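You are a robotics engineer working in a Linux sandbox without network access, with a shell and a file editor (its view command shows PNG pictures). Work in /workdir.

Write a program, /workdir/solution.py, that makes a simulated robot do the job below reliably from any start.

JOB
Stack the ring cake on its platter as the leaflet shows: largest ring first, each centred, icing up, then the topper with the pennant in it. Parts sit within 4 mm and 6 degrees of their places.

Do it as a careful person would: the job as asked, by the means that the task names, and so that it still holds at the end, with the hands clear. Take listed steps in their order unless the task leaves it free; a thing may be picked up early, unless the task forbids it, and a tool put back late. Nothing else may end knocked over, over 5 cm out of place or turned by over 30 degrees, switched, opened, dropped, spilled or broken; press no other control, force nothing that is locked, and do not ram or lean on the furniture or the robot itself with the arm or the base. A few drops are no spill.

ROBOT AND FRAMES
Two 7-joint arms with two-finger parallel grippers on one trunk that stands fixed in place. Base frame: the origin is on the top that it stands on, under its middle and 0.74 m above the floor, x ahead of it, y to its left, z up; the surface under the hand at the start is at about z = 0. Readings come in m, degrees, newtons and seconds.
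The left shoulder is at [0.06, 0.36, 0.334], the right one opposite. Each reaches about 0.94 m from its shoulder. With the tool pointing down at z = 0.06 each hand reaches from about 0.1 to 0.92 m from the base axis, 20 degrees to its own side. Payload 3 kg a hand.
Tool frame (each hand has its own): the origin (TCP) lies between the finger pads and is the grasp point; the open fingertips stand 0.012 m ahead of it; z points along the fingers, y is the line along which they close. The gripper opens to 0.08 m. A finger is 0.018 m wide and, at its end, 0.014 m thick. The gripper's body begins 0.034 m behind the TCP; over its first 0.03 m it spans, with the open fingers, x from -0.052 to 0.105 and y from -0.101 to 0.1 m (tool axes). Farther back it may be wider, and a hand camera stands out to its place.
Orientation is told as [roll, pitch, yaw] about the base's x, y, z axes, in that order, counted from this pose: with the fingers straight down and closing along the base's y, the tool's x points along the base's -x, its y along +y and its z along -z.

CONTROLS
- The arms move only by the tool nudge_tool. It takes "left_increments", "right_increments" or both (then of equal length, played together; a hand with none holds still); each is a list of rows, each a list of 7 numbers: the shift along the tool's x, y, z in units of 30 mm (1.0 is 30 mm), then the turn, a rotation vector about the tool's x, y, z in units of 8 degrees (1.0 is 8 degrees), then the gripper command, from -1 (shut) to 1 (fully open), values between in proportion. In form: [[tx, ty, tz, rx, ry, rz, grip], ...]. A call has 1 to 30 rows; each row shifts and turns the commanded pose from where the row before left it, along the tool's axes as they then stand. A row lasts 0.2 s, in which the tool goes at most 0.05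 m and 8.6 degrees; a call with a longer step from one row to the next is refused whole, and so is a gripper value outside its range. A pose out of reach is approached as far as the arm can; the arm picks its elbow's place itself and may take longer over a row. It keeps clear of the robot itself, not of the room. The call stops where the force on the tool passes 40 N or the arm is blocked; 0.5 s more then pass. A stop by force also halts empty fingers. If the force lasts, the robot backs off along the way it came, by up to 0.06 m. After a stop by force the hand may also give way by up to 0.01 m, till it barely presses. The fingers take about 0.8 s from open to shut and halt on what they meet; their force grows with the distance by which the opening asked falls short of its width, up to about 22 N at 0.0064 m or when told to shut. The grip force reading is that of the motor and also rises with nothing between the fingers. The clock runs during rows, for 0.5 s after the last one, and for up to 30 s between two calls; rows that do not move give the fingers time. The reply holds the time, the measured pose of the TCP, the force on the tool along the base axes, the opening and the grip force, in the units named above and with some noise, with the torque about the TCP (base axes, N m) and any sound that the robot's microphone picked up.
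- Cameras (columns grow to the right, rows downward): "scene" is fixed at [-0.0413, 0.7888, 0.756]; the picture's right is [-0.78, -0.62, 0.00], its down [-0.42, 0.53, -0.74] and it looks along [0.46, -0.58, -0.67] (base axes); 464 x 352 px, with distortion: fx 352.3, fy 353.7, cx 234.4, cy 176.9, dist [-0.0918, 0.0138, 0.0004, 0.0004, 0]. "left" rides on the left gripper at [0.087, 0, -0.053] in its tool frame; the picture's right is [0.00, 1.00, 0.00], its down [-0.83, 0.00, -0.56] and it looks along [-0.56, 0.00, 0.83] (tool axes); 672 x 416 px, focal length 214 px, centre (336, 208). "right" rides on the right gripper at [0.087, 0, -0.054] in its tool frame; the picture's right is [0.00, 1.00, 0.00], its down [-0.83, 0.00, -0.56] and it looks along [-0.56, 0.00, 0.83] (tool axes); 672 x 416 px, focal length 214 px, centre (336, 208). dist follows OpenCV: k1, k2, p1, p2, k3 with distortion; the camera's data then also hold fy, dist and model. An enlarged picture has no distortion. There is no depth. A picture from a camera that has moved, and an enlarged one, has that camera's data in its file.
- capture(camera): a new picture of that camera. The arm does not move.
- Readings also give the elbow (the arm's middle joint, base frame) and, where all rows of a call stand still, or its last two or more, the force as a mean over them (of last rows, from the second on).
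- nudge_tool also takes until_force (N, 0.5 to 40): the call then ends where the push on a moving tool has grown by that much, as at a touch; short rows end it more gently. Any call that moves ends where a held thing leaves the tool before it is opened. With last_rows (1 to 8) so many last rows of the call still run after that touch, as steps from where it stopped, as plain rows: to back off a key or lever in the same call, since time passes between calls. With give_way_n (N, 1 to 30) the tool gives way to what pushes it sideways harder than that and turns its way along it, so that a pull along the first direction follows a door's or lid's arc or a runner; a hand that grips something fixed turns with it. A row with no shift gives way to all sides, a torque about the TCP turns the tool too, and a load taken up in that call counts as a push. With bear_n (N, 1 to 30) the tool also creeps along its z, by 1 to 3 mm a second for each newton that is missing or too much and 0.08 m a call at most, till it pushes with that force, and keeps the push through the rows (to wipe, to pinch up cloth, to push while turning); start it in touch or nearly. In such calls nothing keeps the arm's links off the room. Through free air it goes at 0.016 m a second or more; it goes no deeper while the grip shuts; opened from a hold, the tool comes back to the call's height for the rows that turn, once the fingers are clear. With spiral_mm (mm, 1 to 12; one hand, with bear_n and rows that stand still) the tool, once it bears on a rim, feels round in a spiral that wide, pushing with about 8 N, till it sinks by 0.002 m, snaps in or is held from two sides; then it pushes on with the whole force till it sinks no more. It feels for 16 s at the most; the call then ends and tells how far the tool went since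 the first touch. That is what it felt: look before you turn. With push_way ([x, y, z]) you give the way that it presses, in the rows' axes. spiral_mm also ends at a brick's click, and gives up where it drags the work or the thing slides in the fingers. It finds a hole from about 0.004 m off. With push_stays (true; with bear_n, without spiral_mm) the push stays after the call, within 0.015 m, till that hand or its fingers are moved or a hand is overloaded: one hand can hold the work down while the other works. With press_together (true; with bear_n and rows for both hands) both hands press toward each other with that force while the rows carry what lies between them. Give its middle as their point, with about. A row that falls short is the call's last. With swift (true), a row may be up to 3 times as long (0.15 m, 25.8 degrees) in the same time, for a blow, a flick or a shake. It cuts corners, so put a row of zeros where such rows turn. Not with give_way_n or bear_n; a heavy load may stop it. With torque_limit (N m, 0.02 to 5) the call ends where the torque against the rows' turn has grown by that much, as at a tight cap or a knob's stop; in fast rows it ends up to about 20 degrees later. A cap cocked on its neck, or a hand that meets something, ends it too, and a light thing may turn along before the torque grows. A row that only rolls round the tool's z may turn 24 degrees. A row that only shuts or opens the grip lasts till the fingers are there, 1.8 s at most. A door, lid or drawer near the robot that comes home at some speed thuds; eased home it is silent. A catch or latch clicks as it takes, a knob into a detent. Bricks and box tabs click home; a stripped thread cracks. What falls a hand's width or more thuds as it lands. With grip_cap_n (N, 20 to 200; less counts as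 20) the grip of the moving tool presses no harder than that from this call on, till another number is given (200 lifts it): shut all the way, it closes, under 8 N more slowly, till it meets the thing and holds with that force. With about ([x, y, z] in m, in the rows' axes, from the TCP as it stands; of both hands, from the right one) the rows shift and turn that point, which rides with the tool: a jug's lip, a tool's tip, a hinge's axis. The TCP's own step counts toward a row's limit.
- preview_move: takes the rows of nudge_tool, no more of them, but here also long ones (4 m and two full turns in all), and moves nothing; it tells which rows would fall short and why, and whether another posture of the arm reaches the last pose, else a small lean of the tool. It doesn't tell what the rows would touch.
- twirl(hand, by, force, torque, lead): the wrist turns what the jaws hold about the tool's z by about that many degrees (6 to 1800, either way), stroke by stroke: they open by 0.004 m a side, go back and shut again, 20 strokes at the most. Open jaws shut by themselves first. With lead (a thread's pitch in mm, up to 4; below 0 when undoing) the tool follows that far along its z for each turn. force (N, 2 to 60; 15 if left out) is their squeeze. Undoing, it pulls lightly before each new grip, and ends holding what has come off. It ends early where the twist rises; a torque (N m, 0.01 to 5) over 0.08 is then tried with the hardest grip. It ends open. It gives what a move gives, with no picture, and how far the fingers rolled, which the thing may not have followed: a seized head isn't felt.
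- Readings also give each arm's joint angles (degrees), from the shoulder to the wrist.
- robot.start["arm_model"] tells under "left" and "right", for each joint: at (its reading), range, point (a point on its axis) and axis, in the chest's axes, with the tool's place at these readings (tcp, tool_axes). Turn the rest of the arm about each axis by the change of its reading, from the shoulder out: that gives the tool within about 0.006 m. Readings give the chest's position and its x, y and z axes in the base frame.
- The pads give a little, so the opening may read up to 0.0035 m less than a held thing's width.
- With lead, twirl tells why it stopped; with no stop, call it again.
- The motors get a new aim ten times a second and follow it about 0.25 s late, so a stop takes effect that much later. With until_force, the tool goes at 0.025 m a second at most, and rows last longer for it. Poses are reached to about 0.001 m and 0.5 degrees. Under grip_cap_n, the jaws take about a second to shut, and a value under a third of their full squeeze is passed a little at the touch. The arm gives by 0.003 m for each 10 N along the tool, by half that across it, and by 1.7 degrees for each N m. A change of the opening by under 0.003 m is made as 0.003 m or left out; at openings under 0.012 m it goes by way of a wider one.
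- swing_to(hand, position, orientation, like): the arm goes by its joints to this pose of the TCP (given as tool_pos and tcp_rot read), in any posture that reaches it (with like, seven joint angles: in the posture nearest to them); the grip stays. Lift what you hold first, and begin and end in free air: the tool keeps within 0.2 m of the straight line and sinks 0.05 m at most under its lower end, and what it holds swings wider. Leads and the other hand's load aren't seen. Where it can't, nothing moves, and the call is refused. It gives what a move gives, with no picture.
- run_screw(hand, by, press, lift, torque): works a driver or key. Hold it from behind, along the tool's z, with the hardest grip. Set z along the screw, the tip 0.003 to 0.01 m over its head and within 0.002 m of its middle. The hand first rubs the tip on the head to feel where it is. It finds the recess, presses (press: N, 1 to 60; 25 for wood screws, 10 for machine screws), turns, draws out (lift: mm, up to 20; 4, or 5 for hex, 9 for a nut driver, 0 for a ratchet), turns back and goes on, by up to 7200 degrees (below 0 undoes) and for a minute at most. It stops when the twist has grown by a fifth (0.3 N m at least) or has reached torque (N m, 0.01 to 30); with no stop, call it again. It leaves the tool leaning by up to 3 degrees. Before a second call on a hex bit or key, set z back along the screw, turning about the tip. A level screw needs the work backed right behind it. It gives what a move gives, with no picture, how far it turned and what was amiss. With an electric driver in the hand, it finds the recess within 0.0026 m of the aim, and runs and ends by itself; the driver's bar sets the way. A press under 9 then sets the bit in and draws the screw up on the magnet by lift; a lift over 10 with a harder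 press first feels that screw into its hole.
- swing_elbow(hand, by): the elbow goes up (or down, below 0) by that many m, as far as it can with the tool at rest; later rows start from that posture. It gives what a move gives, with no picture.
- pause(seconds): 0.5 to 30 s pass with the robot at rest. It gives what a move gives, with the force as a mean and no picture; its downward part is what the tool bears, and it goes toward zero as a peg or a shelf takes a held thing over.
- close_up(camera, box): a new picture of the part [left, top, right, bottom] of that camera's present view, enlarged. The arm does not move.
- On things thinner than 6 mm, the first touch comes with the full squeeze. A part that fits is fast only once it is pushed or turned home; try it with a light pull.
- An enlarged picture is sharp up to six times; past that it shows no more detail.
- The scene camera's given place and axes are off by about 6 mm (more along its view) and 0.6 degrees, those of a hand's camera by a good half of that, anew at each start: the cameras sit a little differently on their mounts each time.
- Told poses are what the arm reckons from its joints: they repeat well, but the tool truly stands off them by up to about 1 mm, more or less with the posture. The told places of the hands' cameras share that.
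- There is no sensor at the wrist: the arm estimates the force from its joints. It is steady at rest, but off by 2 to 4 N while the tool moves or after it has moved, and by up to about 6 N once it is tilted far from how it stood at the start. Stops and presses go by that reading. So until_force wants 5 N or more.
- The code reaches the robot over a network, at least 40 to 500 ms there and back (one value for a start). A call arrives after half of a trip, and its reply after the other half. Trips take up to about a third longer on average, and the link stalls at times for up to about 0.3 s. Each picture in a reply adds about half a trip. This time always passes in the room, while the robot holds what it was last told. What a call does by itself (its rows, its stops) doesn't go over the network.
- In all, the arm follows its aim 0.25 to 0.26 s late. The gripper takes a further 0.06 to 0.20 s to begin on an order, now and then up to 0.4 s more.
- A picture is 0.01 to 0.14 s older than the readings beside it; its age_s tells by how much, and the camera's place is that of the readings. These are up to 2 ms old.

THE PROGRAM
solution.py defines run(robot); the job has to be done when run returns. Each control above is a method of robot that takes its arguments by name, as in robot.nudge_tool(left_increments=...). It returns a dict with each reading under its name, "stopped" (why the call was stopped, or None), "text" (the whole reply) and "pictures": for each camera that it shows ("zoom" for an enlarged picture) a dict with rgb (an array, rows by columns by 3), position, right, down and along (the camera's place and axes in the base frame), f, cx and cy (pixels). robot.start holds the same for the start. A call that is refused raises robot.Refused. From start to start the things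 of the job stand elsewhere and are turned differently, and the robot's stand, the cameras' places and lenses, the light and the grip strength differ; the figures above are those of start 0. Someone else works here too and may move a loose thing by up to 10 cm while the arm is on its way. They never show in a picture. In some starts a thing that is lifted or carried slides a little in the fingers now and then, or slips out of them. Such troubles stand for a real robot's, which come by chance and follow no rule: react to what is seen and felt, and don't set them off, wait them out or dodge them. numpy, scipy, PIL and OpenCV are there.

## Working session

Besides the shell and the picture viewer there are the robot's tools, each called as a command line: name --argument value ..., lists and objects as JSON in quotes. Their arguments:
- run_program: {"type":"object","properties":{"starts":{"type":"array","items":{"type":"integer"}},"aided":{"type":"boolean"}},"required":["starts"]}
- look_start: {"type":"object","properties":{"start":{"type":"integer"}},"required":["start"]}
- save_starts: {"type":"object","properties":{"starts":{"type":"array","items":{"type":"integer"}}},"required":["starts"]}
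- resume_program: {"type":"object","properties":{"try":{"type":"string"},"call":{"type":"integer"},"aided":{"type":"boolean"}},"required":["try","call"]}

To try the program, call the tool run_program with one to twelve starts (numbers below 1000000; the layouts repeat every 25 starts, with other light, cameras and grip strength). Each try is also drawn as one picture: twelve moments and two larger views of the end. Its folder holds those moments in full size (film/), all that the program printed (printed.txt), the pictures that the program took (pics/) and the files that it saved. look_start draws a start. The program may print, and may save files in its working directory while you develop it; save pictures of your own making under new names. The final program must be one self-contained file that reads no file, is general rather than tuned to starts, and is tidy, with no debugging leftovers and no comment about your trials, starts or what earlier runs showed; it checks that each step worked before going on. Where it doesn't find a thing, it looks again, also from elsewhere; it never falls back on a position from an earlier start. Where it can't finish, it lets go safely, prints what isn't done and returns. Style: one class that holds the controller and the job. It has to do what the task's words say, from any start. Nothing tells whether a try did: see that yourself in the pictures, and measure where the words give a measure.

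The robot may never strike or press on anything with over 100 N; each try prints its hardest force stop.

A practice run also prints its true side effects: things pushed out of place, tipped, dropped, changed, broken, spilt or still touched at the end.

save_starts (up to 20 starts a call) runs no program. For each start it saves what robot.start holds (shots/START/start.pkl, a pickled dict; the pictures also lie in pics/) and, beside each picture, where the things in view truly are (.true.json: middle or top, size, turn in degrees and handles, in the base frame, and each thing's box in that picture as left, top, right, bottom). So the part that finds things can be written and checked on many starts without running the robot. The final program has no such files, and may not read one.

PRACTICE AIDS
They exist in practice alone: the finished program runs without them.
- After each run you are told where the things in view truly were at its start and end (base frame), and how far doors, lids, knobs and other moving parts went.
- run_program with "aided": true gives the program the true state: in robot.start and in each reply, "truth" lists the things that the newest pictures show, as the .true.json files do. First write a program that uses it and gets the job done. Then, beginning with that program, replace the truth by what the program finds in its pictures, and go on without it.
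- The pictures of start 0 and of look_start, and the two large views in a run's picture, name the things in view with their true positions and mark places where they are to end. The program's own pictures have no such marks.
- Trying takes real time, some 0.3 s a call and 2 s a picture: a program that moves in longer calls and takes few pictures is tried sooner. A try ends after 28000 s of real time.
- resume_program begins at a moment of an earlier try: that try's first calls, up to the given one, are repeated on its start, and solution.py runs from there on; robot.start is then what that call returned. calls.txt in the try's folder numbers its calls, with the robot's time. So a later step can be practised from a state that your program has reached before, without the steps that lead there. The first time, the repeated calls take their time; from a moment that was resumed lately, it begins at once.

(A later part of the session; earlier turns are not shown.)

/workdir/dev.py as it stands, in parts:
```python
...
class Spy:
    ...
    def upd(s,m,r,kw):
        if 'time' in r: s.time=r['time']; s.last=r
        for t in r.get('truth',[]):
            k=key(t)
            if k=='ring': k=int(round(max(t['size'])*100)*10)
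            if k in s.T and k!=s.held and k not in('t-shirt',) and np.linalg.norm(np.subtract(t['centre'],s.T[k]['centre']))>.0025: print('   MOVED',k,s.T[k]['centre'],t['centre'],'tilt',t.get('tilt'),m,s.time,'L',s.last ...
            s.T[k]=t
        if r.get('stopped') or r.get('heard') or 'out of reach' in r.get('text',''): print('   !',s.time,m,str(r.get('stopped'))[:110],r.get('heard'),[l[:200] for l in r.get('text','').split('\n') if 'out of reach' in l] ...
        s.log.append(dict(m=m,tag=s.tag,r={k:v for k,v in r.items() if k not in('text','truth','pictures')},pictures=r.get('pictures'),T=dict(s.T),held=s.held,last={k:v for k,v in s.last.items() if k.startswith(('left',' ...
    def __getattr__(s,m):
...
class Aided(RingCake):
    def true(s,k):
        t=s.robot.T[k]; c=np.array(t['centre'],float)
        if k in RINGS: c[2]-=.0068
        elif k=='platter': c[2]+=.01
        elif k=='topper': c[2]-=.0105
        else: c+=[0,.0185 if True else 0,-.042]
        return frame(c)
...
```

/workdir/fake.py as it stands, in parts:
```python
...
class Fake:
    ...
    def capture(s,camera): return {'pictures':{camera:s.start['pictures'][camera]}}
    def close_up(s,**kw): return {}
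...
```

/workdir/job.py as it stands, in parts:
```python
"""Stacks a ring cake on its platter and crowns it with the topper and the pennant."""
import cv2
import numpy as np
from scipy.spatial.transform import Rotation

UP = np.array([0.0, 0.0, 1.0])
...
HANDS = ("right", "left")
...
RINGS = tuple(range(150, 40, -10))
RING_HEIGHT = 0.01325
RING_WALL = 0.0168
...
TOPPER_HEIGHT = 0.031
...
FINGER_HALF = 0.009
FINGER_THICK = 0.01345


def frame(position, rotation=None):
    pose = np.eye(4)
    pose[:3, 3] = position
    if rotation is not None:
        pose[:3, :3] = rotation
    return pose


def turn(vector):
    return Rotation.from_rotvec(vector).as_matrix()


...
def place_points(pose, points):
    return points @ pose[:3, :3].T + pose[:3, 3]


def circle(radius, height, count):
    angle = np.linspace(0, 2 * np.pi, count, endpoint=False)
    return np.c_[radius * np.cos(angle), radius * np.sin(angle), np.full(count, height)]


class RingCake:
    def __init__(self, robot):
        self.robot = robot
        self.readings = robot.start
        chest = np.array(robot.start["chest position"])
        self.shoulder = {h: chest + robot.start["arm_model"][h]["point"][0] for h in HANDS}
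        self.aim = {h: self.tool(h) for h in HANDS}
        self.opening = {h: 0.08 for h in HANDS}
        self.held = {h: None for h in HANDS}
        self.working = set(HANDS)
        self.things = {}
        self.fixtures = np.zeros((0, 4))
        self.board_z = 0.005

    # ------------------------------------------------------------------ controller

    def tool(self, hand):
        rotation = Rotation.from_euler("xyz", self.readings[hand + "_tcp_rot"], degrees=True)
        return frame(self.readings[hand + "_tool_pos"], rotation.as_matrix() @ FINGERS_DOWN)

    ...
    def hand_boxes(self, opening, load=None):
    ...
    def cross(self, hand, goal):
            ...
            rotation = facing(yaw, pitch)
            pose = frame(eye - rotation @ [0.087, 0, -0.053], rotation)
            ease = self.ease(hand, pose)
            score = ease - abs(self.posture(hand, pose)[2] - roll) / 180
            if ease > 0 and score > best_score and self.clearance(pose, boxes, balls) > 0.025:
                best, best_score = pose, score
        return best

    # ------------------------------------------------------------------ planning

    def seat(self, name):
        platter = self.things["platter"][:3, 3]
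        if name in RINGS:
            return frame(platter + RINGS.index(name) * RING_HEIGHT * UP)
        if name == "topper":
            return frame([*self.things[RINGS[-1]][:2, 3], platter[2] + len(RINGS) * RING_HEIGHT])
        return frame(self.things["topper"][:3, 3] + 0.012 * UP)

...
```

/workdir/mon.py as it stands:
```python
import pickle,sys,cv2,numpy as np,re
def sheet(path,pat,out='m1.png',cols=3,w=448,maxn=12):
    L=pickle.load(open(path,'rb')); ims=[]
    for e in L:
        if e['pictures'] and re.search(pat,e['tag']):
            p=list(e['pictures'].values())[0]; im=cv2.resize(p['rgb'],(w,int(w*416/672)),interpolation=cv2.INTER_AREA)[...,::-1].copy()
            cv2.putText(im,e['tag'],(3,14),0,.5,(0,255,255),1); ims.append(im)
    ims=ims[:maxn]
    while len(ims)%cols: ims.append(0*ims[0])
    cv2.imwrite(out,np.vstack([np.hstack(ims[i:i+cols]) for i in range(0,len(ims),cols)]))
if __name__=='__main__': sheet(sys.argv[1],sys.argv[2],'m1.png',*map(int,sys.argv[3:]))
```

View /workdir/m1.png

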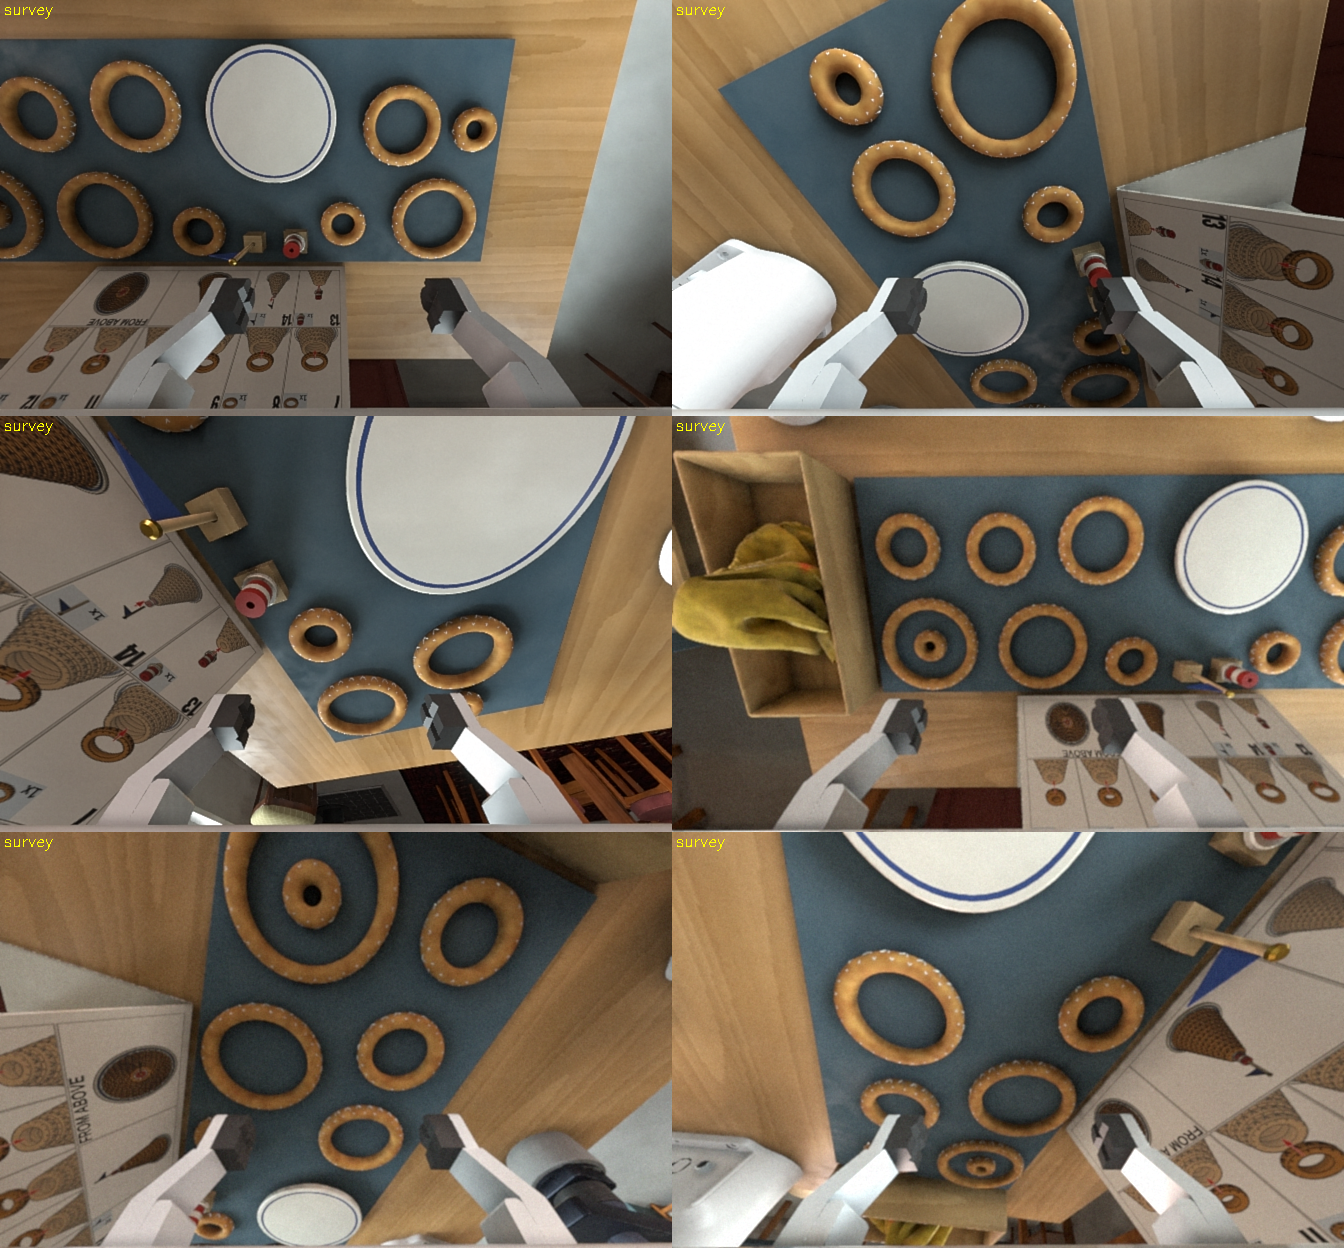

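```bash
cd /workdir && python3 mon.py runs/015_start5/log.pkl 'pennant' 3 448 18 && cp m1.png m0.png && python3 mon.py runs/015_start5/log.pkl 'topper' 3 448 18
```

```text
(no output)
```

View /workdir/m0.png

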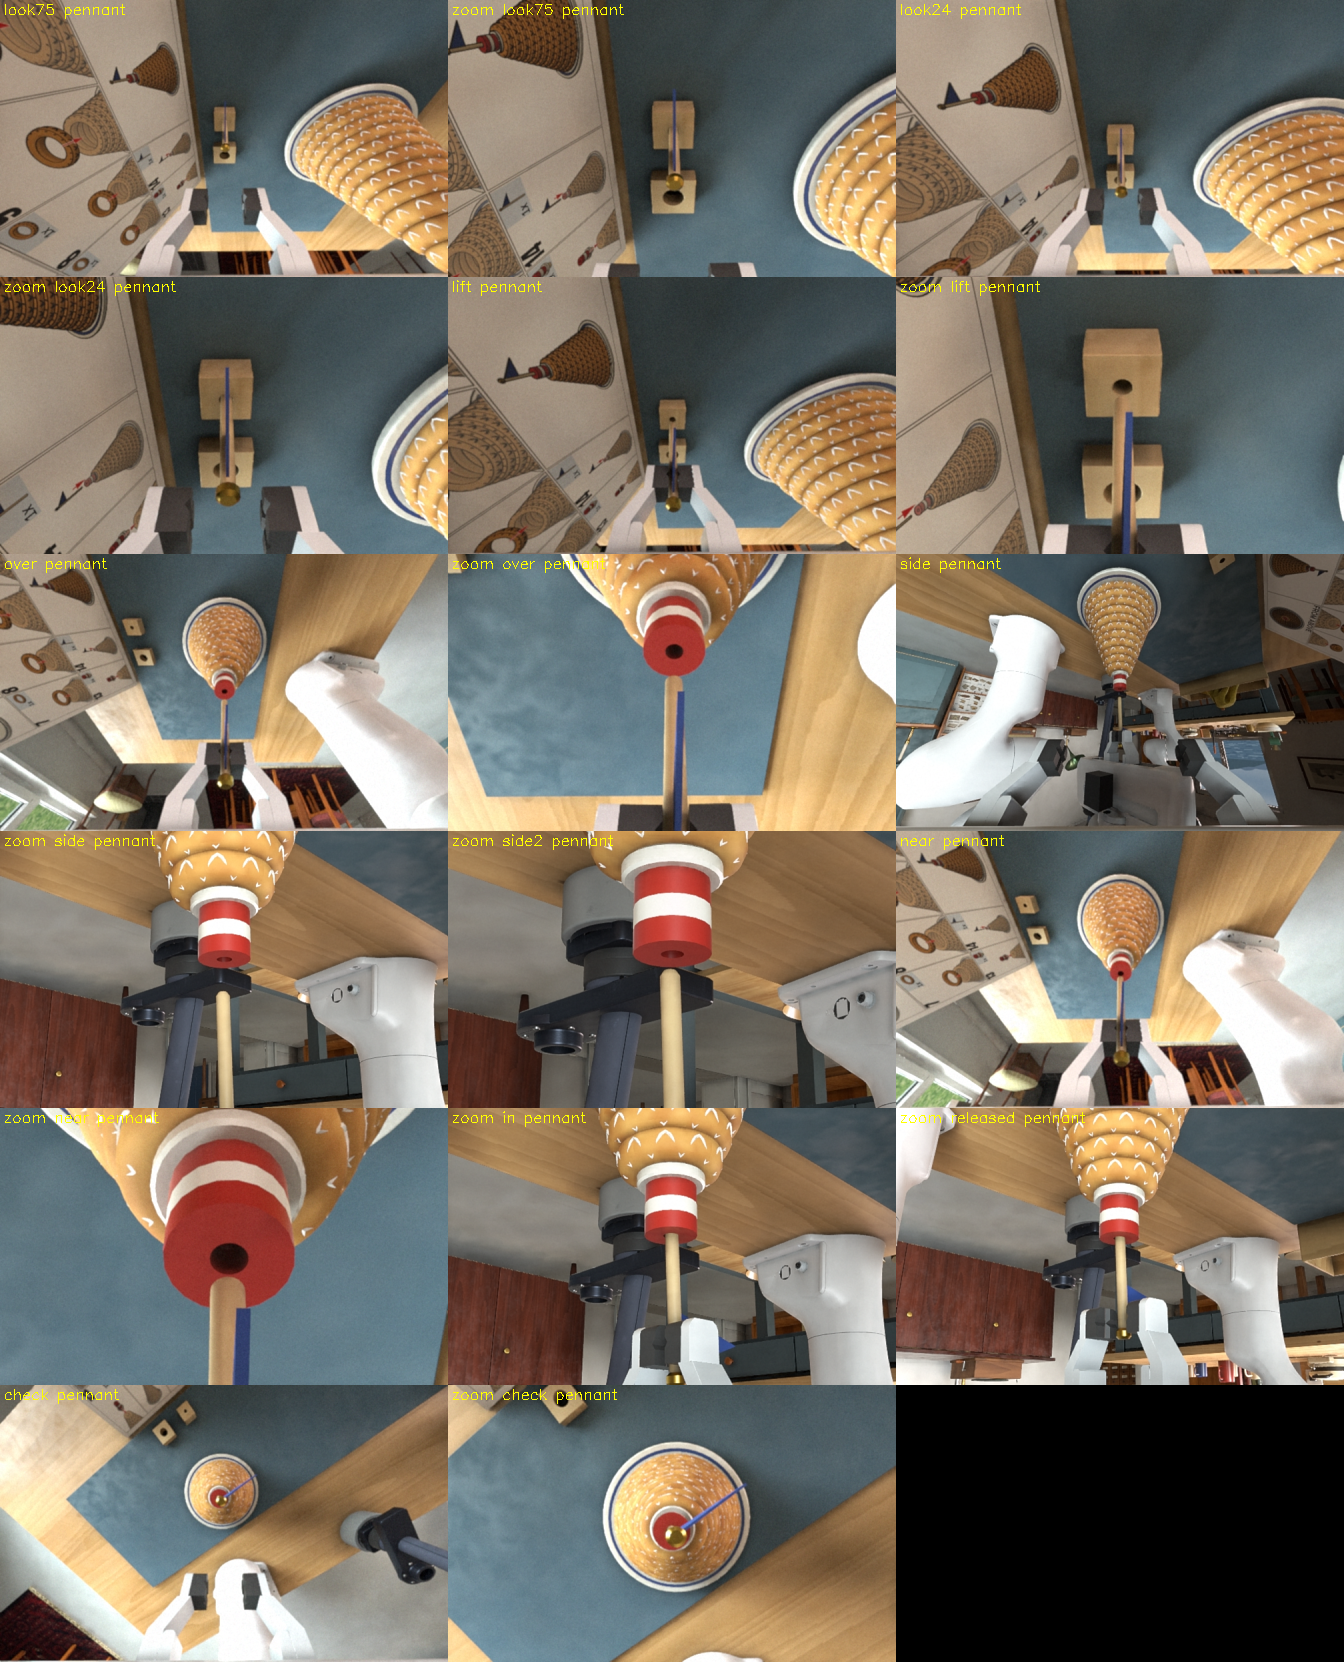

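View /workdir/m1.png

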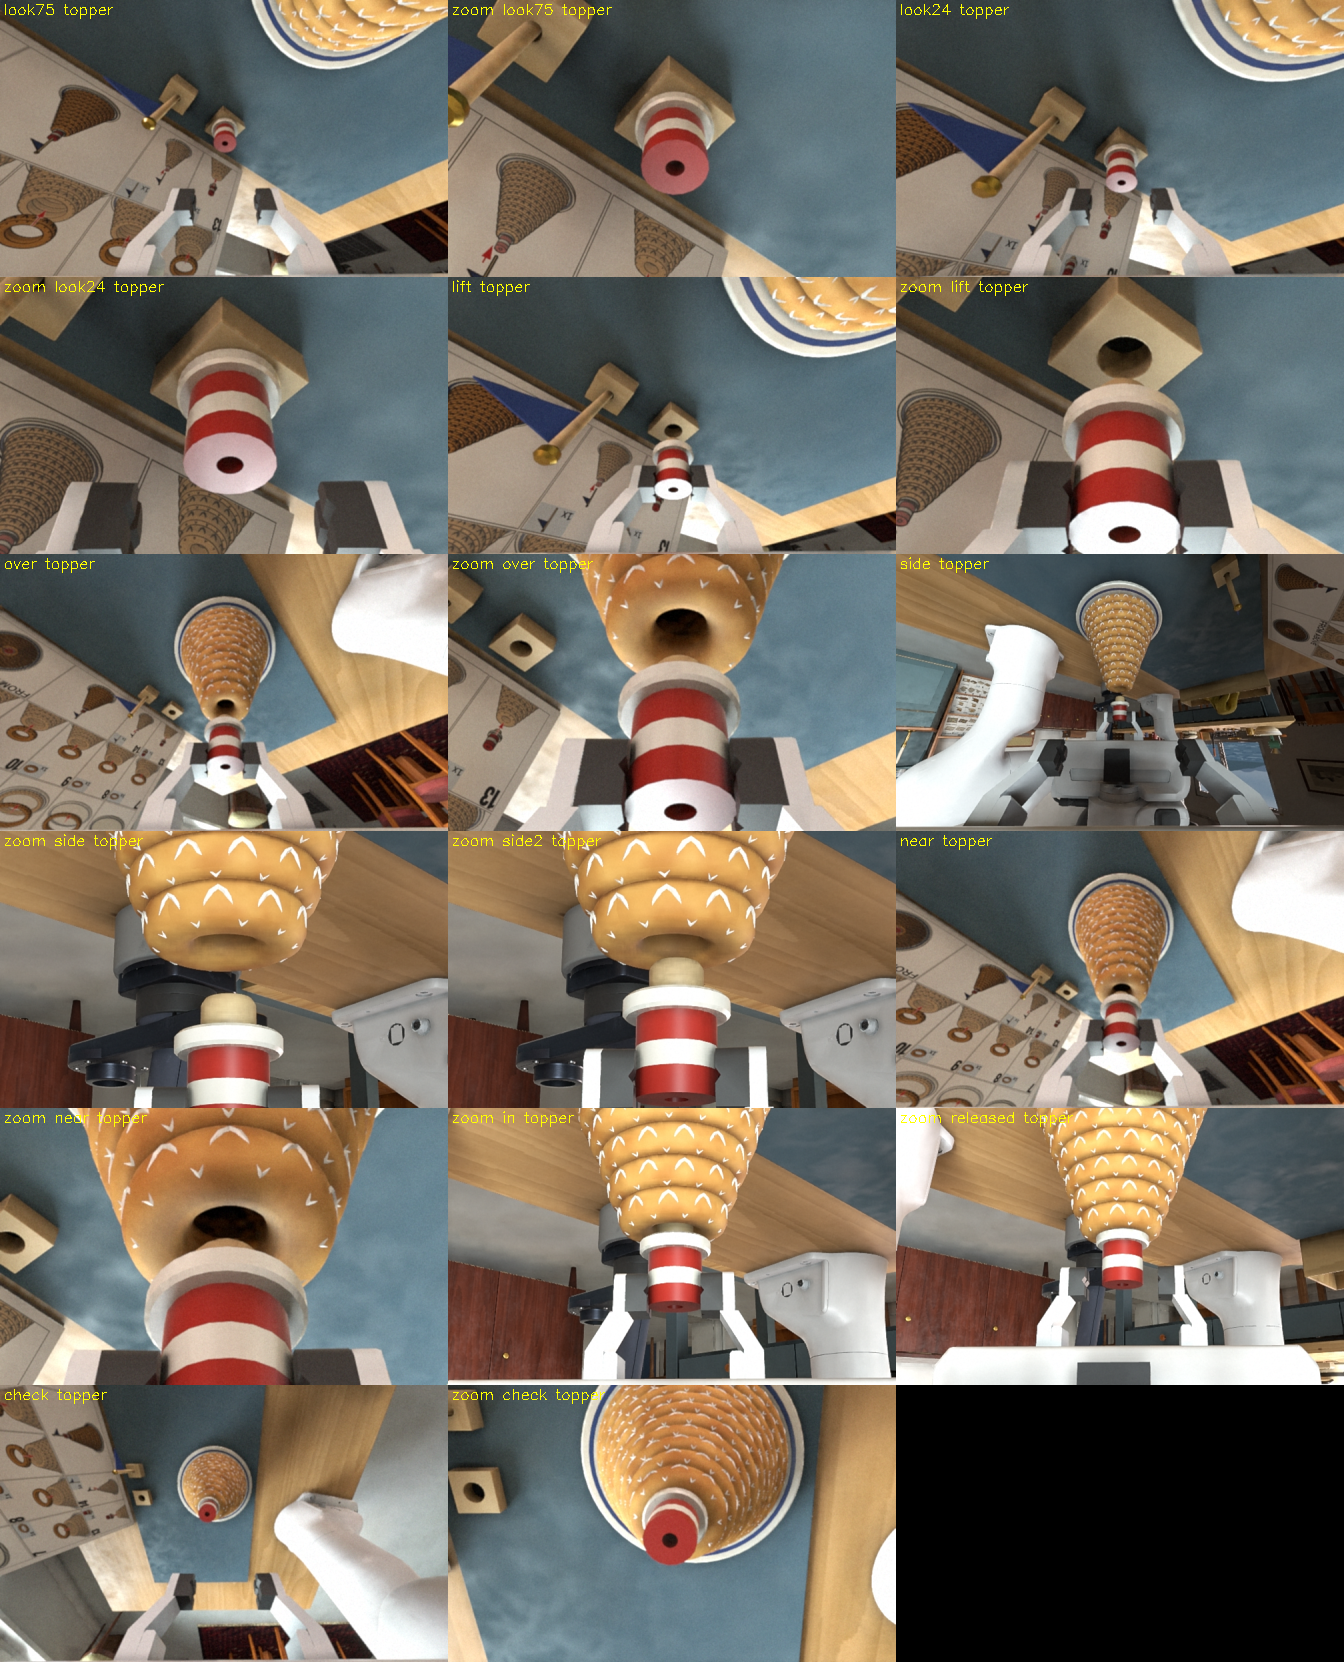

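```bash
cd /workdir && python3 - <<'E'
import json,glob,collections
S=collections.defaultdict(set)
for f in glob.glob('shots/*/pics/*.true.json'):
    d=json.load(open(f)); d=d if isinstance(d,list) else d.get('things',d)
    for t in d:
        if 'size' in t: S[t['name']].add((t.get('tilt'),tuple(t.get('foot_top_z',())),t.get('yaw') if 'ring' not in t['name'] else 0))
for k,v in S.items(): print(k,sorted(v,key=str)[:8])
E
for k in 0 3 8; do echo == $k; grep -B1 -A3 -E "(lift|over).*\[ *-?[0-9.]+ +-?[0-9.]+ +-?[0-9.]+ *\]" runs/015_start$k/out.txt | grep -E "^[0-9tp]|\[.*(-| |\[)([4-9]|[1-9][0-9])\.[0-9]* *.*\] tilt" | cut -c1-170 | grep -B1 tilt; done
```

```text
almond cake ring [(0, (0.005, 0.018), 0)]
striped cake topper [(0, (0.008, 0.049), -90.0)]
cake pennant [(2, (0.004, 0.089), -90.0)]
ring cake leaflet [(0, (0.0, 0.265), 0)]
cake platter [(0, (0.005, 0.025), -90.0)]
pastry board [(0, (0.0, 0.025), -90.0)]
washing trug [(0, (0.0, 0.07), -90.0)]
== 0
== 3
70 left  ([0.467, 0.309, 0.021], -30, 18) ([0.301, 0.198, 0.147], -60, 18) 283.3
    lift (0.065, 0.0655, 1.8) [-2.4  0.4  7.3] tilt 0 0.0653 0.9 299.9
== 8
topper right  ([0.485, 0.275, 0.048], 40, 0) ([0.3, 0.249, 0.2], 50, 0) 397.5
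    lift (0.017, 0.0234, 30.1) [-0.3 -0.1  8.8] tilt 0 0.0226 27.7 412.2
```

```bash
cd /workdir && python3 mon.py runs/015_start3/log.pkl '^(lift|over) (150|120|80|70|60|50)' 4 336 12
```

```text
(no output)
```

View /workdir/m1.png

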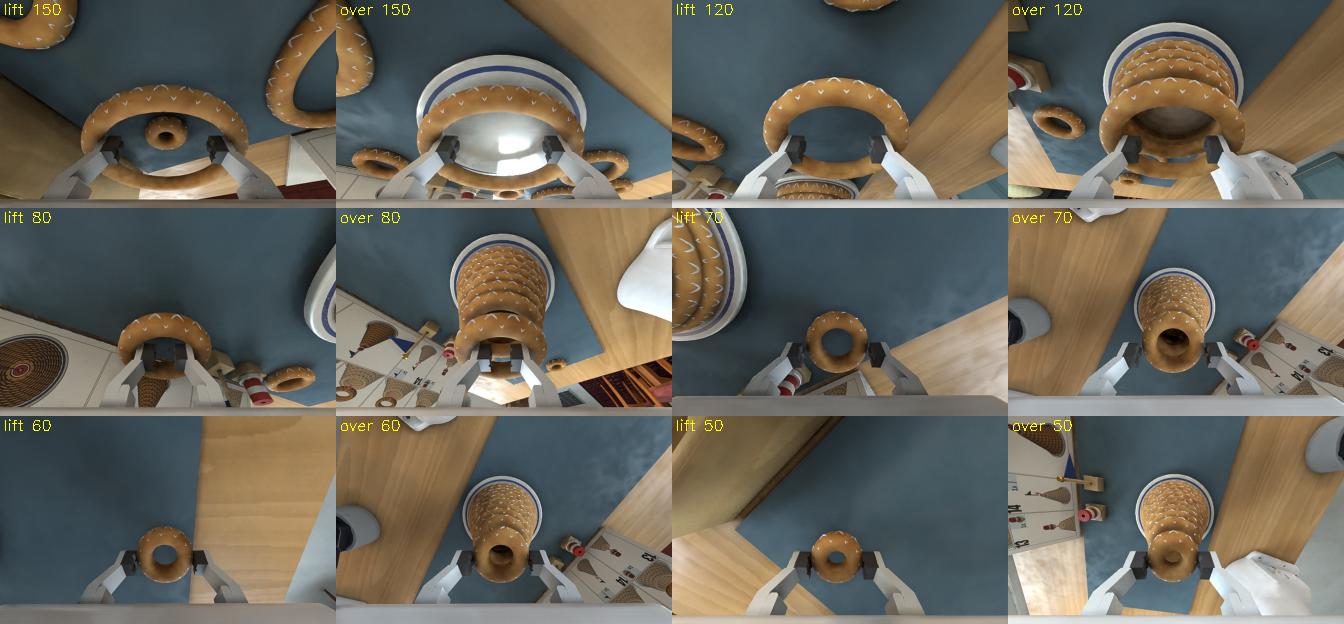

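```bash
cd /workdir && cp job.py job_v1.py && cp dev.py dev_v1.py && python3 - <<'E'
s=open('job.py').read()
s=s.replace('''import cv2
import numpy as np
''','''from types import SimpleNamespace

import cv2
import numpy as np
''')
s=s.replace('RING_HEIGHT = 0.01325','RING_HEIGHT = 0.013')
s=s.replace('''FINGER_THICK = 0.01345
''','''FINGER_THICK = 0.01345
TOPPER_RADIUS = 0.012
STICK_RADIUS = 0.003
KNOB = np.array([0.0, 0.0, 0.0815])

# Colour contrasts, as weights on the logarithms of red, green and blue.
WARM = np.array([1.0, 0.0, -1.0])
RED = np.array([1.0, -1.0, 0.0])
LIGHT = np.full(3, 1 / 3)
ANY = np.zeros(3)
''')
s=s.replace('''class RingCake:
''','''def unit(vectors):
    return vectors / np.maximum(np.linalg.norm(vectors, axis=-1, keepdims=True), 1e-12)


def rim_edge(eye, radius, height, count, near_only=False):
    """A level circle seen from `eye`: its points, and the directions across it that lead out of the circle."""
    points = circle(radius, height, count)
    if near_only:
        points = points[np.sum(unit(points - height * UP) * unit(eye - points), axis=1) > 0.25]
    return points, unit(np.cross(points - eye, np.cross(UP, points)))


def side_edges(eye, radius, heights):
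    """The two sides of an upright cylinder seen from `eye`."""
    toward, distance = unit(eye * [1, 1, 0]), np.hypot(*eye[:2])
    if distance < 3 * radius:
        return np.zeros((0, 3)), np.zeros((0, 3))
    aside = np.cross(UP, toward) * np.sqrt(1 - (radius / distance) ** 2)
    normals = np.repeat(toward * radius / distance + [aside, -aside], len(heights), axis=0)
    return radius * normals + np.outer(np.tile(heights, 2), UP), normals


def ball_edge(eye, centre, radius, lowest, highest):
    """The part of a ball's outline whose normals rise by `lowest` to `highest`."""
    ray = unit(centre - eye)
    across = unit(np.cross(ray, UP + 1e-3))
    normals = circle(1, 0, 24)[:, :2] @ [across, np.cross(ray, across)]
    normals = normals[(normals[:, 2] >= lowest) & (normals[:, 2] <= highest)]
    return centre + radius * normals, normals


def ring_edges(eye, size):
    """The inner and outer outline of a ring, whose wall is a rounded rectangle in section."""
    corner = 0.005
    flat = np.array([RING_WALL / 2 + 0.0003, RING_HEIGHT / 2 + 0.0002]) - corner
    middle = size / 2000 - RING_WALL / 2
    outward = np.tile(circle(1, 0, max(48, size * 2 // 3)), (2, 1))
    sight = np.c_[outward @ eye - middle, np.full(len(outward), eye[2] - RING_HEIGHT / 2)]
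    sides, spread = np.repeat([1, -1], len(outward) // 2), np.pi / 2
    for _ in range(3):
        angle = np.arctan2(sight[:, 1], sight[:, 0]) + sides * spread
        normal = np.c_[np.cos(angle), np.sin(angle)]
        spread = np.arccos(np.minimum((np.abs(normal) @ flat + corner) / np.linalg.norm(sight, axis=1), 1))
    section = [middle, RING_HEIGHT / 2] + flat * np.sign(normal) + corner * normal
    return (section[:, :1] * outward + section[:, 1:] * UP), (normal[:, :1] * outward + normal[:, 1:] * UP)


class RingCake:
''')
s=s.replace('''        self.board_z = 0.005
''','''        self.board_z = 0.005
        self.stack = []
        self.mount = {h: np.eye(4) for h in HANDS}
        self.camera = {h: self.view(h, robot.start["pictures"][h]) for h in HANDS}
''')
s=s.replace('''    # ------------------------------------------------------------------ planning
''','''    # ------------------------------------------------------------------ vision

    def view(self, hand, picture):
        axes = Rotation.from_matrix(np.c_[picture["right"], picture["down"], picture["along"]]).as_matrix()
        return SimpleNamespace(hand=hand, tool=self.tool(hand), eye=frame(picture["position"], axes) @ self.mount[hand],
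                               f=picture["f"], centre=np.array([picture["cx"], picture["cy"]]) - 0.5,
                               colour=np.log(np.asarray(picture["rgb"], np.float32) + 8))

    def look(self, hand, point=None, zoom=1.0):
        """Takes a picture with a hand's camera, enlarged round a point if one is given."""
        if point is None:
            return self.view(hand, self.robot.capture(camera=hand)["pictures"][hand])
        camera = self.camera[hand]
        size = np.array(camera.colour.shape[1::-1])
        pixel = self.project(camera, place_points(camera.tool @ np.linalg.inv(self.tool(hand)), point))
        half = size / zoom / 2
        pixel = np.clip(np.nan_to_num(pixel), half, size - half)
        box = [*(pixel - half).tolist(), *(pixel + half).tolist()]
        return self.view(hand, self.robot.close_up(camera=hand, box=box)["pictures"]["zoom"])

    def project(self, view, points):
        local = (points - view.eye[:3, 3]) @ view.eye[:3, :3]
        return view.centre + view.f * local[..., :2] / np.where(local[..., 2:] > 0.02, local[..., 2:], np.nan)

    def sample(self, view, points):
        """The colours seen at a table of points; NaN outside the picture."""
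        pixels = np.nan_to_num(self.project(view, points), nan=-9).clip(-9, 9000).astype(np.float32)
        return cv2.remap(view.colour, pixels, None, cv2.INTER_LINEAR, borderValue=(np.nan,) * 3)

    def outline(self, name, eye):
        """A thing's edges seen from `eye`, in its own frame: points, normals, and the contrast that falls across."""
        if name in self.stack and name in RINGS:
            points, normals = ring_edges(eye, name)
            inner = np.hypot(points[:, 0], points[:, 1]) < name / 2000 - RING_WALL / 2
            parts = [(points[inner], normals[inner], WARM if name > 130 else LIGHT)]
        elif name in RINGS:
            parts = [(*ring_edges(eye, name), WARM)]
        elif name == "platter":
            parts = [(*rim_edge(eye, 0.0795, 0, 120), LIGHT), (*rim_edge(eye, 0.083, 0, 120), -LIGHT)]
        elif name == "topper":
            parts = [(*rim_edge(eye, 0.0035, TOPPER_HEIGHT, 32), -LIGHT),
                     (*rim_edge(eye, TOPPER_RADIUS, 0.0225, 48, True), RED),
                     (*rim_edge(eye, TOPPER_RADIUS, 0.0145, 48, True), -RED),
                     (*rim_edge(eye, TOPPER_RADIUS, 0.005, 48, True), RED),
                     (*side_edges(eye, TOPPER_RADIUS, np.r_[0.008:0.0131:0.001, 0.024:0.0301:0.001]), RED)]
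        else:
            behind_flag = unit(eye[:2])[1] < -0.9
            parts = [(*side_edges(eye, STICK_RADIUS, np.arange(0.003, 0.014 if behind_flag else 0.05, 0.001)), ANY),
                     (*ball_edge(eye, STICK_RADIUS * UP, STICK_RADIUS, -1, -0.1), ANY),
                     (*ball_edge(eye, KNOB, 0.0045, -0.4, 1), WARM)]
        return [np.vstack([np.broadcast_to(part[column], part[0].shape) for part in parts]) for column in range(3)]

    def hidden(self, view, points, balls):
        """Tells which points lie behind one of the balls or behind a finger of the hand that looks."""
        rays = points - view.eye[:3, 3]
        length = np.linalg.norm(rays, axis=1, keepdims=True)
        centres = balls[:, :3] - view.eye[:3, 3]
        along = rays / length @ centres.T
        behind = (np.sum(centres ** 2, axis=1) - along ** 2 < balls[:, 3] ** 2) & (along < length - balls[:, 3])
        centres, halves = (part[4:] for part in self.hand_boxes(view.opening))
        centres = centres - place_points(np.linalg.inv(view.tool), view.eye[:3, 3])
        rays = (rays @ view.tool[:3, :3])[:, None] + 1e-9
        middle, half = centres / rays, np.abs(halves / rays)
        return behind.any(1) | ((middle - half).max(2) < np.minimum((middle + half).min(2), 1)).any(1)

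    def edges(self, view, name, pose, reach, balls):
        """Searches across a thing's expected outline.

        Returns the outline's visible points, their normals, the offsets of the edges found (NaN where
        there is none) and the size of a pixel there.
        """
        points, normals, contrast = self.outline(name, place_points(np.linalg.inv(pose), view.eye[:3, 3]))
        points, normals = place_points(pose, points), normals @ pose[:3, :3].T
        pixel = 1e-4 / np.linalg.norm(self.project(view, points + 1e-4 * normals) - self.project(view, points), axis=1)
        step = np.maximum(np.nan_to_num(pixel) / 2, reach / 16)
        ticks = np.arange(-21, 22)
        colours = self.sample(view, points[:, None] + (step[:, None] * ticks)[..., None] * normals[:, None])
        visible = np.isfinite(colours[:, 16:27]).all((1, 2)) & ~self.hidden(view, points, balls)
        points, normals, contrast, pixel, step, colours = (
            array[visible] for array in (points, normals, contrast, pixel, step, colours))
        inside = (colours[:, :-10] + colours[:, 2:-8]) / 2
        change = np.nan_to_num(inside - (colours[:, 8:-2] + colours[:, 10:]) / 2)
        signed = contrast.any(1, keepdims=True)
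        strength = np.where(signed, np.einsum("pkc,pc->pk", change, contrast), np.linalg.norm(change, axis=2))
        if name in RINGS or name == "pennant":
            strength *= np.nan_to_num(inside @ WARM) > 0.3
        distance = np.abs(ticks[5:-5]) * step[:, None] / np.maximum(reach, 2 * pixel)[:, None]
        best = np.argmax(strength * (1 - 0.3 * distance ** 2) * (distance <= 1), axis=1)
        rows = np.arange(len(best))
        window = np.nan_to_num(colours[rows[:, None], best[:, None] + np.arange(11)])
        fall = -np.diff(np.einsum("pkc,pc->pk", window, np.where(signed, contrast, change[rows, best])), axis=1)
        fall = np.maximum(fall - 0.4 * fall.max(1, keepdims=True), 0) + 1e-9
        offsets = (ticks[best] + fall @ np.arange(0.5, 10) / fall.sum(1)) * step
        return points, normals, np.where(strength[rows, best] > 0.25, offsets, np.nan), pixel

    def fit(self, views, guesses, reach=0.01, camera_error=(0.0005, 0.002)):
        """Refines the poses of things, and of the cameras on their mounts, by the edges in the views.

        `guesses` gives each thing's pose and its spread (level, upright, tilt). Returns the poses, the
        share of each outline that was found, and the corrections of the two cameras.
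        """
        spread = [[level, level, upright, tilt, tilt, 0] for _, (level, upright, tilt) in guesses.values()]
        spread = np.r_[np.ravel(spread), np.tile(np.repeat(camera_error, 3), 2)]
        state, poses, share = np.zeros(len(spread)), {}, {}
        for reach in (reach, reach, reach / 2, 0.003, 0.002, 0.001, None):
            steps = [frame(part[:3], turn(part[3:])) for part in state.reshape(-1, 6)]
            for (name, (pose, _)), change in zip(guesses.items(), steps):
                poses[name] = frame(pose[:3, 3] + change[:3, 3], change[:3, :3] @ pose[:3, :3])
            if reach is None:
                return poses, share, dict(zip(HANDS, steps[-2:]))
            slopes, misses, tolerances = [], [], []
            for index, name in enumerate(guesses):
                balls, found = self.screens(name, poses), []
                for view in views:
                    camera = len(guesses) + HANDS.index(view.hand)
                    eye = view.eye @ steps[camera]
                    points, normals, offsets, pixel = self.edges(SimpleNamespace(**{**vars(view), "eye": eye}),
                                                                 name, poses[name], reach, balls)
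                    found.append(np.abs(offsets) < np.maximum(pixel, 0.0008))
                    slope = np.zeros((len(points), len(steps), 2, 3))
                    slope[:, index] = np.stack([normals, np.cross(points - poses[name][:3, 3], normals)], axis=1)
                    slope[:, camera] = -np.stack([normals, np.cross(points - eye[:3, 3], normals)], axis=1) @ eye[:3, :3]
                    noise, seen = np.hypot(pixel, 0.0004), np.isfinite(offsets)
                    slopes.append((slope.reshape(-1, len(spread)) * spread / noise[:, None])[seen])
                    misses.append((offsets / noise)[seen])
                    tolerances.append((np.maximum(reach / 4, pixel / 2) / noise)[seen])
                found = np.concatenate(found)
                share[name] = found.sum() / max(len(found), 30)
            slopes, misses, tolerances = np.vstack(slopes), np.concatenate(misses), np.concatenate(tolerances)
            change = np.zeros(len(spread))
            for _ in range(5):
                weighted = slopes.T / (1 + ((misses - slopes @ change) / tolerances) ** 2)
                change = np.linalg.solve(weighted @ slopes + np.eye(len(spread)),
                                         weighted @ misses - state / np.maximum(spread, 1e-12))
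            state += change * spread

    def screens(self, name, poses):
        """The balls that may hide a part of the thing."""
        shapes = [np.zeros((0, 4))]
        for other, pose in {**self.things, **poses}.items():
            if other not in (name, "platter") and (other not in self.stack or name == "platter"):
                shape = self.shape(other)
                shapes.append(np.c_[place_points(pose, shape[:, :3]), shape[:, 3]])
        return np.vstack(shapes)

    def probes(self, name):
        """Pairs of points in a thing's frame, and the contrast that is expected from the first to the second."""
        if name in RINGS:
            middle = name / 2000 - RING_WALL / 2
            return [(circle(middle + side * 0.005, 0.008, 16), circle(middle + side * 0.0135, 0.008, 16), WARM / 0.3)
                    for side in (1, -1)]
        if name == "platter":
            return [(circle(radius, 0, 32), circle(0.0812, 0, 32), LIGHT / 0.3) for radius in (0.076, 0.086)]
        if name == "topper":
            return [(circle(0.006, 0.026, 12), circle(0.026, 0.026, 12), RED / 0.6)]
        flag = np.array([[0, -0.01, 0.059], [0, -0.01, 0.069], [0, -0.018, 0.064], [0, -0.028, 0.064]])
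        return [(np.outer([0.03, 0.037, 0.044, 0.05], UP), flag, WARM / 1.2), (np.tile(KNOB, (4, 1)), flag, WARM / 2),
                (np.tile(KNOB, (6, 1)), circle(0.01, KNOB[2], 6), WARM / 0.6)]

    def ground(self, height):
        """A level grid of points, 2 mm apart, over the space ahead of the robot."""
        x, y = np.meshgrid(np.arange(0.08, 0.66, 0.002), np.arange(-0.5, 0.75, 0.002), indexing="ij")
        return np.stack([x, y, np.full_like(x, height)], axis=-1)

    def search(self, name, views, stances):
        """Slides a thing's probes over the board in each stance and returns the best pose with its score."""
        best, best_score = None, 0.0
        for view in views:
            plans = {}
            for stance in stances:
                score, count = 0, 0
                for first, second, contrast in self.probes(name):
                    for pair in zip(place_points(stance, first), place_points(stance, second)):
                        values = []
                        for x, y, z in np.rint(np.array(pair) / 0.002).astype(int):
                            key = (z, *contrast)
                            if key not in plans:
                                plan = self.sample(view, self.ground(z * 0.002)) @ contrast.astype(np.float32)
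                                plans[key] = np.pad(plan, 50, constant_values=np.nan)
                            values.append(plans[key][50 + x:x - 50, 50 + y:y - 50])
                        score, count = score + np.fmin(np.fmax(values[0] - values[1], 0), 1), count + 1
                score = cv2.GaussianBlur(score / count, (0, 0), 0.8) * self.area
                cell = np.unravel_index(score.argmax(), score.shape)
                if score[cell] > best_score:
                    best, best_score = frame(self.ground(0)[cell]) @ stance, score[cell]
        return best, best_score

    # ------------------------------------------------------------------ planning
''')
s=s.replace('''tool=self.tool(hand), eye=''','''tool=self.tool(hand), opening=self.readings[hand + "_gripper_width"],
                               eye=''')
open('job.py','w').write(s)
E
cat > off.py <<'E'
"""offline harness"""
import pickle,time,sys,numpy as np,cv2
from job import *
from types import SimpleNamespace
def load(run):
    L=pickle.load(open(f'runs/{run}/log.pkl','rb')); k=int(run.split('start')[1])
    st=pickle.load(open(f'shots/{k%25}/start.pkl','rb'))
    j=RingCake(SimpleNamespace(start=st)); j.area=1.0; return L,j
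def hand_of(L,i):
    while not any(h in (L[i]['pictures'] or {}) for h in HANDS): i-=1
    return [h for h in HANDS if h in L[i]['pictures']][0]
def V(j,L,i,h=None):
    e=L[i]; h=h or e.get('hand') or hand_of(L,i); j.readings=e['last']; return j.view(h,list(e['pictures'].values())[0])
def true(e,k):
    t=e['T'][k]; c=np.array(t['centre'],float); f,tp=t['foot_top_z']
    if k in RINGS: c[2]-=.0066
    elif k=='platter': c[2]=tp
    elif k=='topper': c[2]=tp-.031
    else: c+=[0,.0185,0]; c[2]=f
    return frame(c)
def draw(j,v,poses,reach=.002,k=1):
    im=cv2.resize((np.exp(v.colour)-8).clip(0,255).astype(np.uint8)[...,::-1],None,fx=k,fy=k,interpolation=cv2.INTER_CUBIC)
    for n,p in poses.items():
        P,N,o,px=j.edges(v,n,p,reach,j.screens(n,poses))
        for u,oo,w in zip(j.project(v,P),o,j.project(v,P+np.nan_to_num(o)[:,None]*N)):
            u=(u+.5)*k; w=(w+.5)*k
            cv2.circle(im,(int(u[0]),int(u[1])),0 if k==1 else 1,(0,255,0) if abs(oo)<.0008 else (0,0,255),-1)
    return im
def sheet(ims,cols,out='m1.png'):
    while len(ims)%cols: ims.append(0*ims[0])
    cv2.imwrite(out,np.vstack([np.hstack(ims[i:i+cols]) for i in range(0,len(ims),cols)]))
E
cat > t2.py <<'E'
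from off import *
np.set_printoptions(suppress=True,linewidth=200)
for run in sys.argv[1:]:
    L,j=load(run); I=[i for i,e in enumerate(L) if e['tag']=='survey']; views=[V(j,L,i) for i in I]; t0=time.time()
    g=j.ground(0); by=L[I[-1]]['T']['board']['centre'][1]; j.area=(abs(g[...,0]-.36)<.175)&(abs(g[...,1]-by)<.45)
    out=[]
    for n in (*RINGS,'platter','topper','pennant'):
        T=true(L[I[-1]],n); st=[frame([0,0,T[2,3]],turn(a*UP)) for a in (np.arange(0,6.2,np.pi/6) if n=='pennant' else [0])]
        p,sc=j.search(n,[views[0],views[3]],st); out.append('%s %.2f %s'%(n,sc,((p-T)[:2,3]*1000).round().astype(int)))
    print(run,' | '.join(out),round(np.degrees(np.arctan2(p[1,0],p[0,0]))),round(time.time()-t0,1))
E
python3 t2.py 015_start0 015_start3 015_start5 015_start8
```

```text
015_start0 150 0.98 [0 5] | 140 0.99 [-1 -1] | 130 1.00 [-8  1] | 120 0.99 [ 3 -3] | 110 1.00 [-8  3] | 100 1.00 [3 0] | 90 1.00 [2 3] | 80 0.99 [-10   6] | 70 0.99 [-9  2] | 60 0.96 [-8  2] | 50 0.89 [-118  755] | platter 0.76 [-8  2] | topper 1.00 [-7  1] | pennant 0.84 [-7  0] 0 1.5
015_start3 150 0.99 [-4 -3] | 140 1.00 [-3 -3] | 130 0.99 [-2 -9] | 120 1.00 [-3 -3] | 110 0.99 [ 2 -5] | 100 1.00 [-3 -2] | 90 1.00 [-3 -3] | 80 1.00 [-2 -2] | 70 0.99 [-1 -4] | 60 0.99 [  2 -10] | 50 0.90 [-108  743] | platter 0.75 [-2  2] | topper 1.00 [-1 -3] | pennant 0.83 [-1  0] 0 1.0
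015_start5 150 0.99 [ 4 -1] | 140 1.00 [ 3 -1] | 130 1.00 [ 0 -3] | 120 1.00 [ 5 -3] | 110 1.00 [ 0 -1] | 100 1.00 [5 0] | 90 1.00 [ 4 -1] | 80 1.00 [0 0] | 70 0.99 [-1 -3] | 60 0.95 [ 0 -3] | 50 0.90 [-126  743] | platter 0.79 [ 0 -2] | topper 1.00 [ 3 -1] | pennant 0.84 [ 3 -4] 0 0.9
015_start8 150 1.00 [ 0 -3] | 140 1.00 [ 1 -1] | 130 0.99 [-4 -4] | 120 1.00 [ 1 -1] | 110 1.00 [-2 -3] | 100 1.00 [ 1 -2] | 90 1.00 [-1 -2] | 80 1.00 [-2  0] | 70 1.00 [-3 -2] | 60 0.98 [-2 -4] | 50 0.96 [ 0 -3] | platter 0.79 [2 4] | topper 1.00 [ 1 -1] | pennant 0.89 [3 0] 0 1.0
```

```bash
cd /workdir && sed -i 's|0.008, 16), WARM / 0.3)|0.008, 16), WARM / 0.8)|' job.py && cat > t2.py <<'E'
from off import *
np.set_printoptions(suppress=True,linewidth=200)
def survey(L,j,verbose=True):
    I=[i for i,e in enumerate(L) if e['tag']=='survey']; views=[V(j,L,i) for i in I]; t0=time.time()
    g=j.ground(0); by=L[I[-1]]['T']['board']['centre'][1]; j.area=(abs(g[...,0]-.36)<.175)&(abs(g[...,1]-by)<.45)
    G={}; S={}
    for n in (*RINGS,'platter','topper','pennant'):
        T=true(L[I[-1]],n); st=[frame([0,0,T[2,3]],turn(a*UP)) for a in (np.arange(0,6.2,np.pi/6) if n=='pennant' else [0])]
        p,S[n]=j.search(n,[views[0],views[3]],st); G[n]=(p,(.01,.0003,0)); j.things[n]=p
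    for names,err,reach in ((RINGS,(.004,.007),.012),(G,(.001,.003),.01)):
        vs=[V(j,L,i) for i in I]
        P,sh,m=j.fit(vs,{n:(j.things[n],G[n][1]) for n in names},reach,err); j.things.update(P)
        for h in HANDS: j.mount[h]=j.mount[h]@m[h]
    if verbose: print(' | '.join('%s %.2f %.2f %s'%(n,S[n],sh[n],((P[n]-true(L[I[-1]],n))[:3,3]*1000).round(1)) for n in G),round(time.time()-t0,1))
    return I
if __name__=='__main__':
  for run in sys.argv[1:]:
    L,j=load(run); I=survey(L,j)
  sheet([draw(j,V(j,L,i),j.things) for i in I[:6]],2)
E
python3 t2.py 015_start0 015_start3 015_start5 015_start8
```

```text
150 0.84 0.71 [ 1.1  0.6 -0.1] | 140 0.88 0.70 [ 0.6  0.8 -0.2] | 130 0.92 0.88 [-0.8 -0.  -0.7] | 120 0.92 0.72 [ 0.8 -0.4 -0. ] | 110 0.96 0.83 [-0.8 -0.5 -0.4] | 100 0.94 0.66 [1.4 0.5 0.1] | 90 0.92 0.66 [ 0.9 -0.2  0.3] | 80 0.93 0.69 [ 0.5  0.4 -0.1] | 70 0.92 0.67 [ 0.   0.1 -0.4] | 60 0.83 0.74 [-0.5 -0.2 -0. ] | 50 0.69 0.33 [-114.1  755.7    0.1] | platter 0.76 0.78 [-0.6 -0.5  0.2] | topper 1.00 0.52 [0.4 0.3 0.5] | pennant 0.84 0.26 [-12.3  -1.7  -0. ] 3.0
150 0.90 0.86 [-0.1  0.6 -0.4] | 140 0.96 0.79 [-0.2  0.9 -0.3] | 130 0.90 0.91 [ 0.1 -0.6 -0.3] | 120 0.98 0.74 [ 0.   0.4 -0.5] | 110 0.93 0.83 [ 0.3 -0.3 -0.3] | 100 0.97 0.87 [-0.   0.7 -0.2] | 90 0.95 0.86 [ 0.2  0.8 -0. ] | 80 0.97 0.86 [0.  0.7 0.2] | 70 0.93 0.82 [ 0.1 -0.3 -0.1] | 60 0.91 0.88 [ 0.6 -0.6 -0. ] | 50 0.73 0.43 [ 0.4  0.1 -0.1] | platter 0.75 0.88 [-0.3  0.3  0.2] | topper 1.00 0.58 [0.9 0.5 0.3] | pennant 0.83 0.41 [-0.4  0.7  0.1] 3.0
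150 0.87 0.73 [-0.7  0.8 -0.1] | 140 0.93 0.73 [-0.6  0.7 -0. ] | 130 0.91 0.80 [-0.1 -1.7 -0.9] | 120 0.95 0.74 [ 0.1 -0.5 -0.1] | 110 0.96 0.78 [-0.1 -1.5 -0.5] | 100 0.96 0.65 [0.4 0.8 0.2] | 90 0.94 0.66 [0.1 1.  0. ] | 80 0.94 0.63 [-0.5 -0.4  0.3] | 70 0.92 0.59 [ 0.  -1.8 -0.2] | 60 0.84 0.62 [ 1.  -1.4  0. ] | 50 0.71 0.35 [-128.5  748.7   -0. ] | platter 0.79 0.83 [-0.7 -0.8 -0.1] | topper 1.00 0.53 [ 0.3 -1.2  0.6] | pennant 0.84 0.40 [-2.2 -0.7 -0. ] 2.6
150 0.92 0.87 [ 1.1  0.9 -0.3] | 140 0.97 0.86 [ 0.8  0.8 -0.4] | 130 0.89 0.85 [-0.5 -0.9 -0.8] | 120 0.97 0.90 [ 0.7 -0.4 -0.7] | 110 0.96 0.86 [-0.2 -1.3 -0.5] | 100 0.97 0.86 [ 1.4  0.1 -0.4] | 90 0.97 0.91 [2.1 0.6 0.1] | 80 0.96 0.90 [0.4 0.4 0.1] | 70 0.93 0.78 [-0.2 -0.9 -0.1] | 60 0.88 0.82 [-0.1 -1.6 -0.1] | 50 0.85 0.77 [ 1.3  1.  -0.1] | platter 0.79 0.90 [-0.2 -0.3  0.1] | topper 1.00 0.60 [ 0.4 -0.1  0.8] | pennant 0.89 0.44 [-0.3  0.4  0. ] 2.6
```

```bash
cd /workdir && cat > t3.py <<'E'
from t2 import *
L,j=load('015_start5'); I=survey(L,j,False)
j.things[50]=frame([-.0005,.0008,0])@true(L[I[0]],50) 
ims=[]
for i,names in ((0,(60,70)),(1,(60,70)),(3,(50,80)),(4,(50,80)),(2,('topper','pennant')),(5,(120,'pennant'))):
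    v=V(j,L,I[i]); im=draw(j,v,j.things,k=4)
    for n in names:
        u=(j.project(v,j.things[n][:3,3]+(.05 if n=='pennant' else .01)*UP)*4).astype(int); u=np.clip(u,[168,168],[672*4-168,416*4-168]); ims.append(im[u[1]-168:u[1]+168,u[0]-168:u[0]+168])
sheet(ims,4)
E
python3 t3.py
```

```text
(no output)
```

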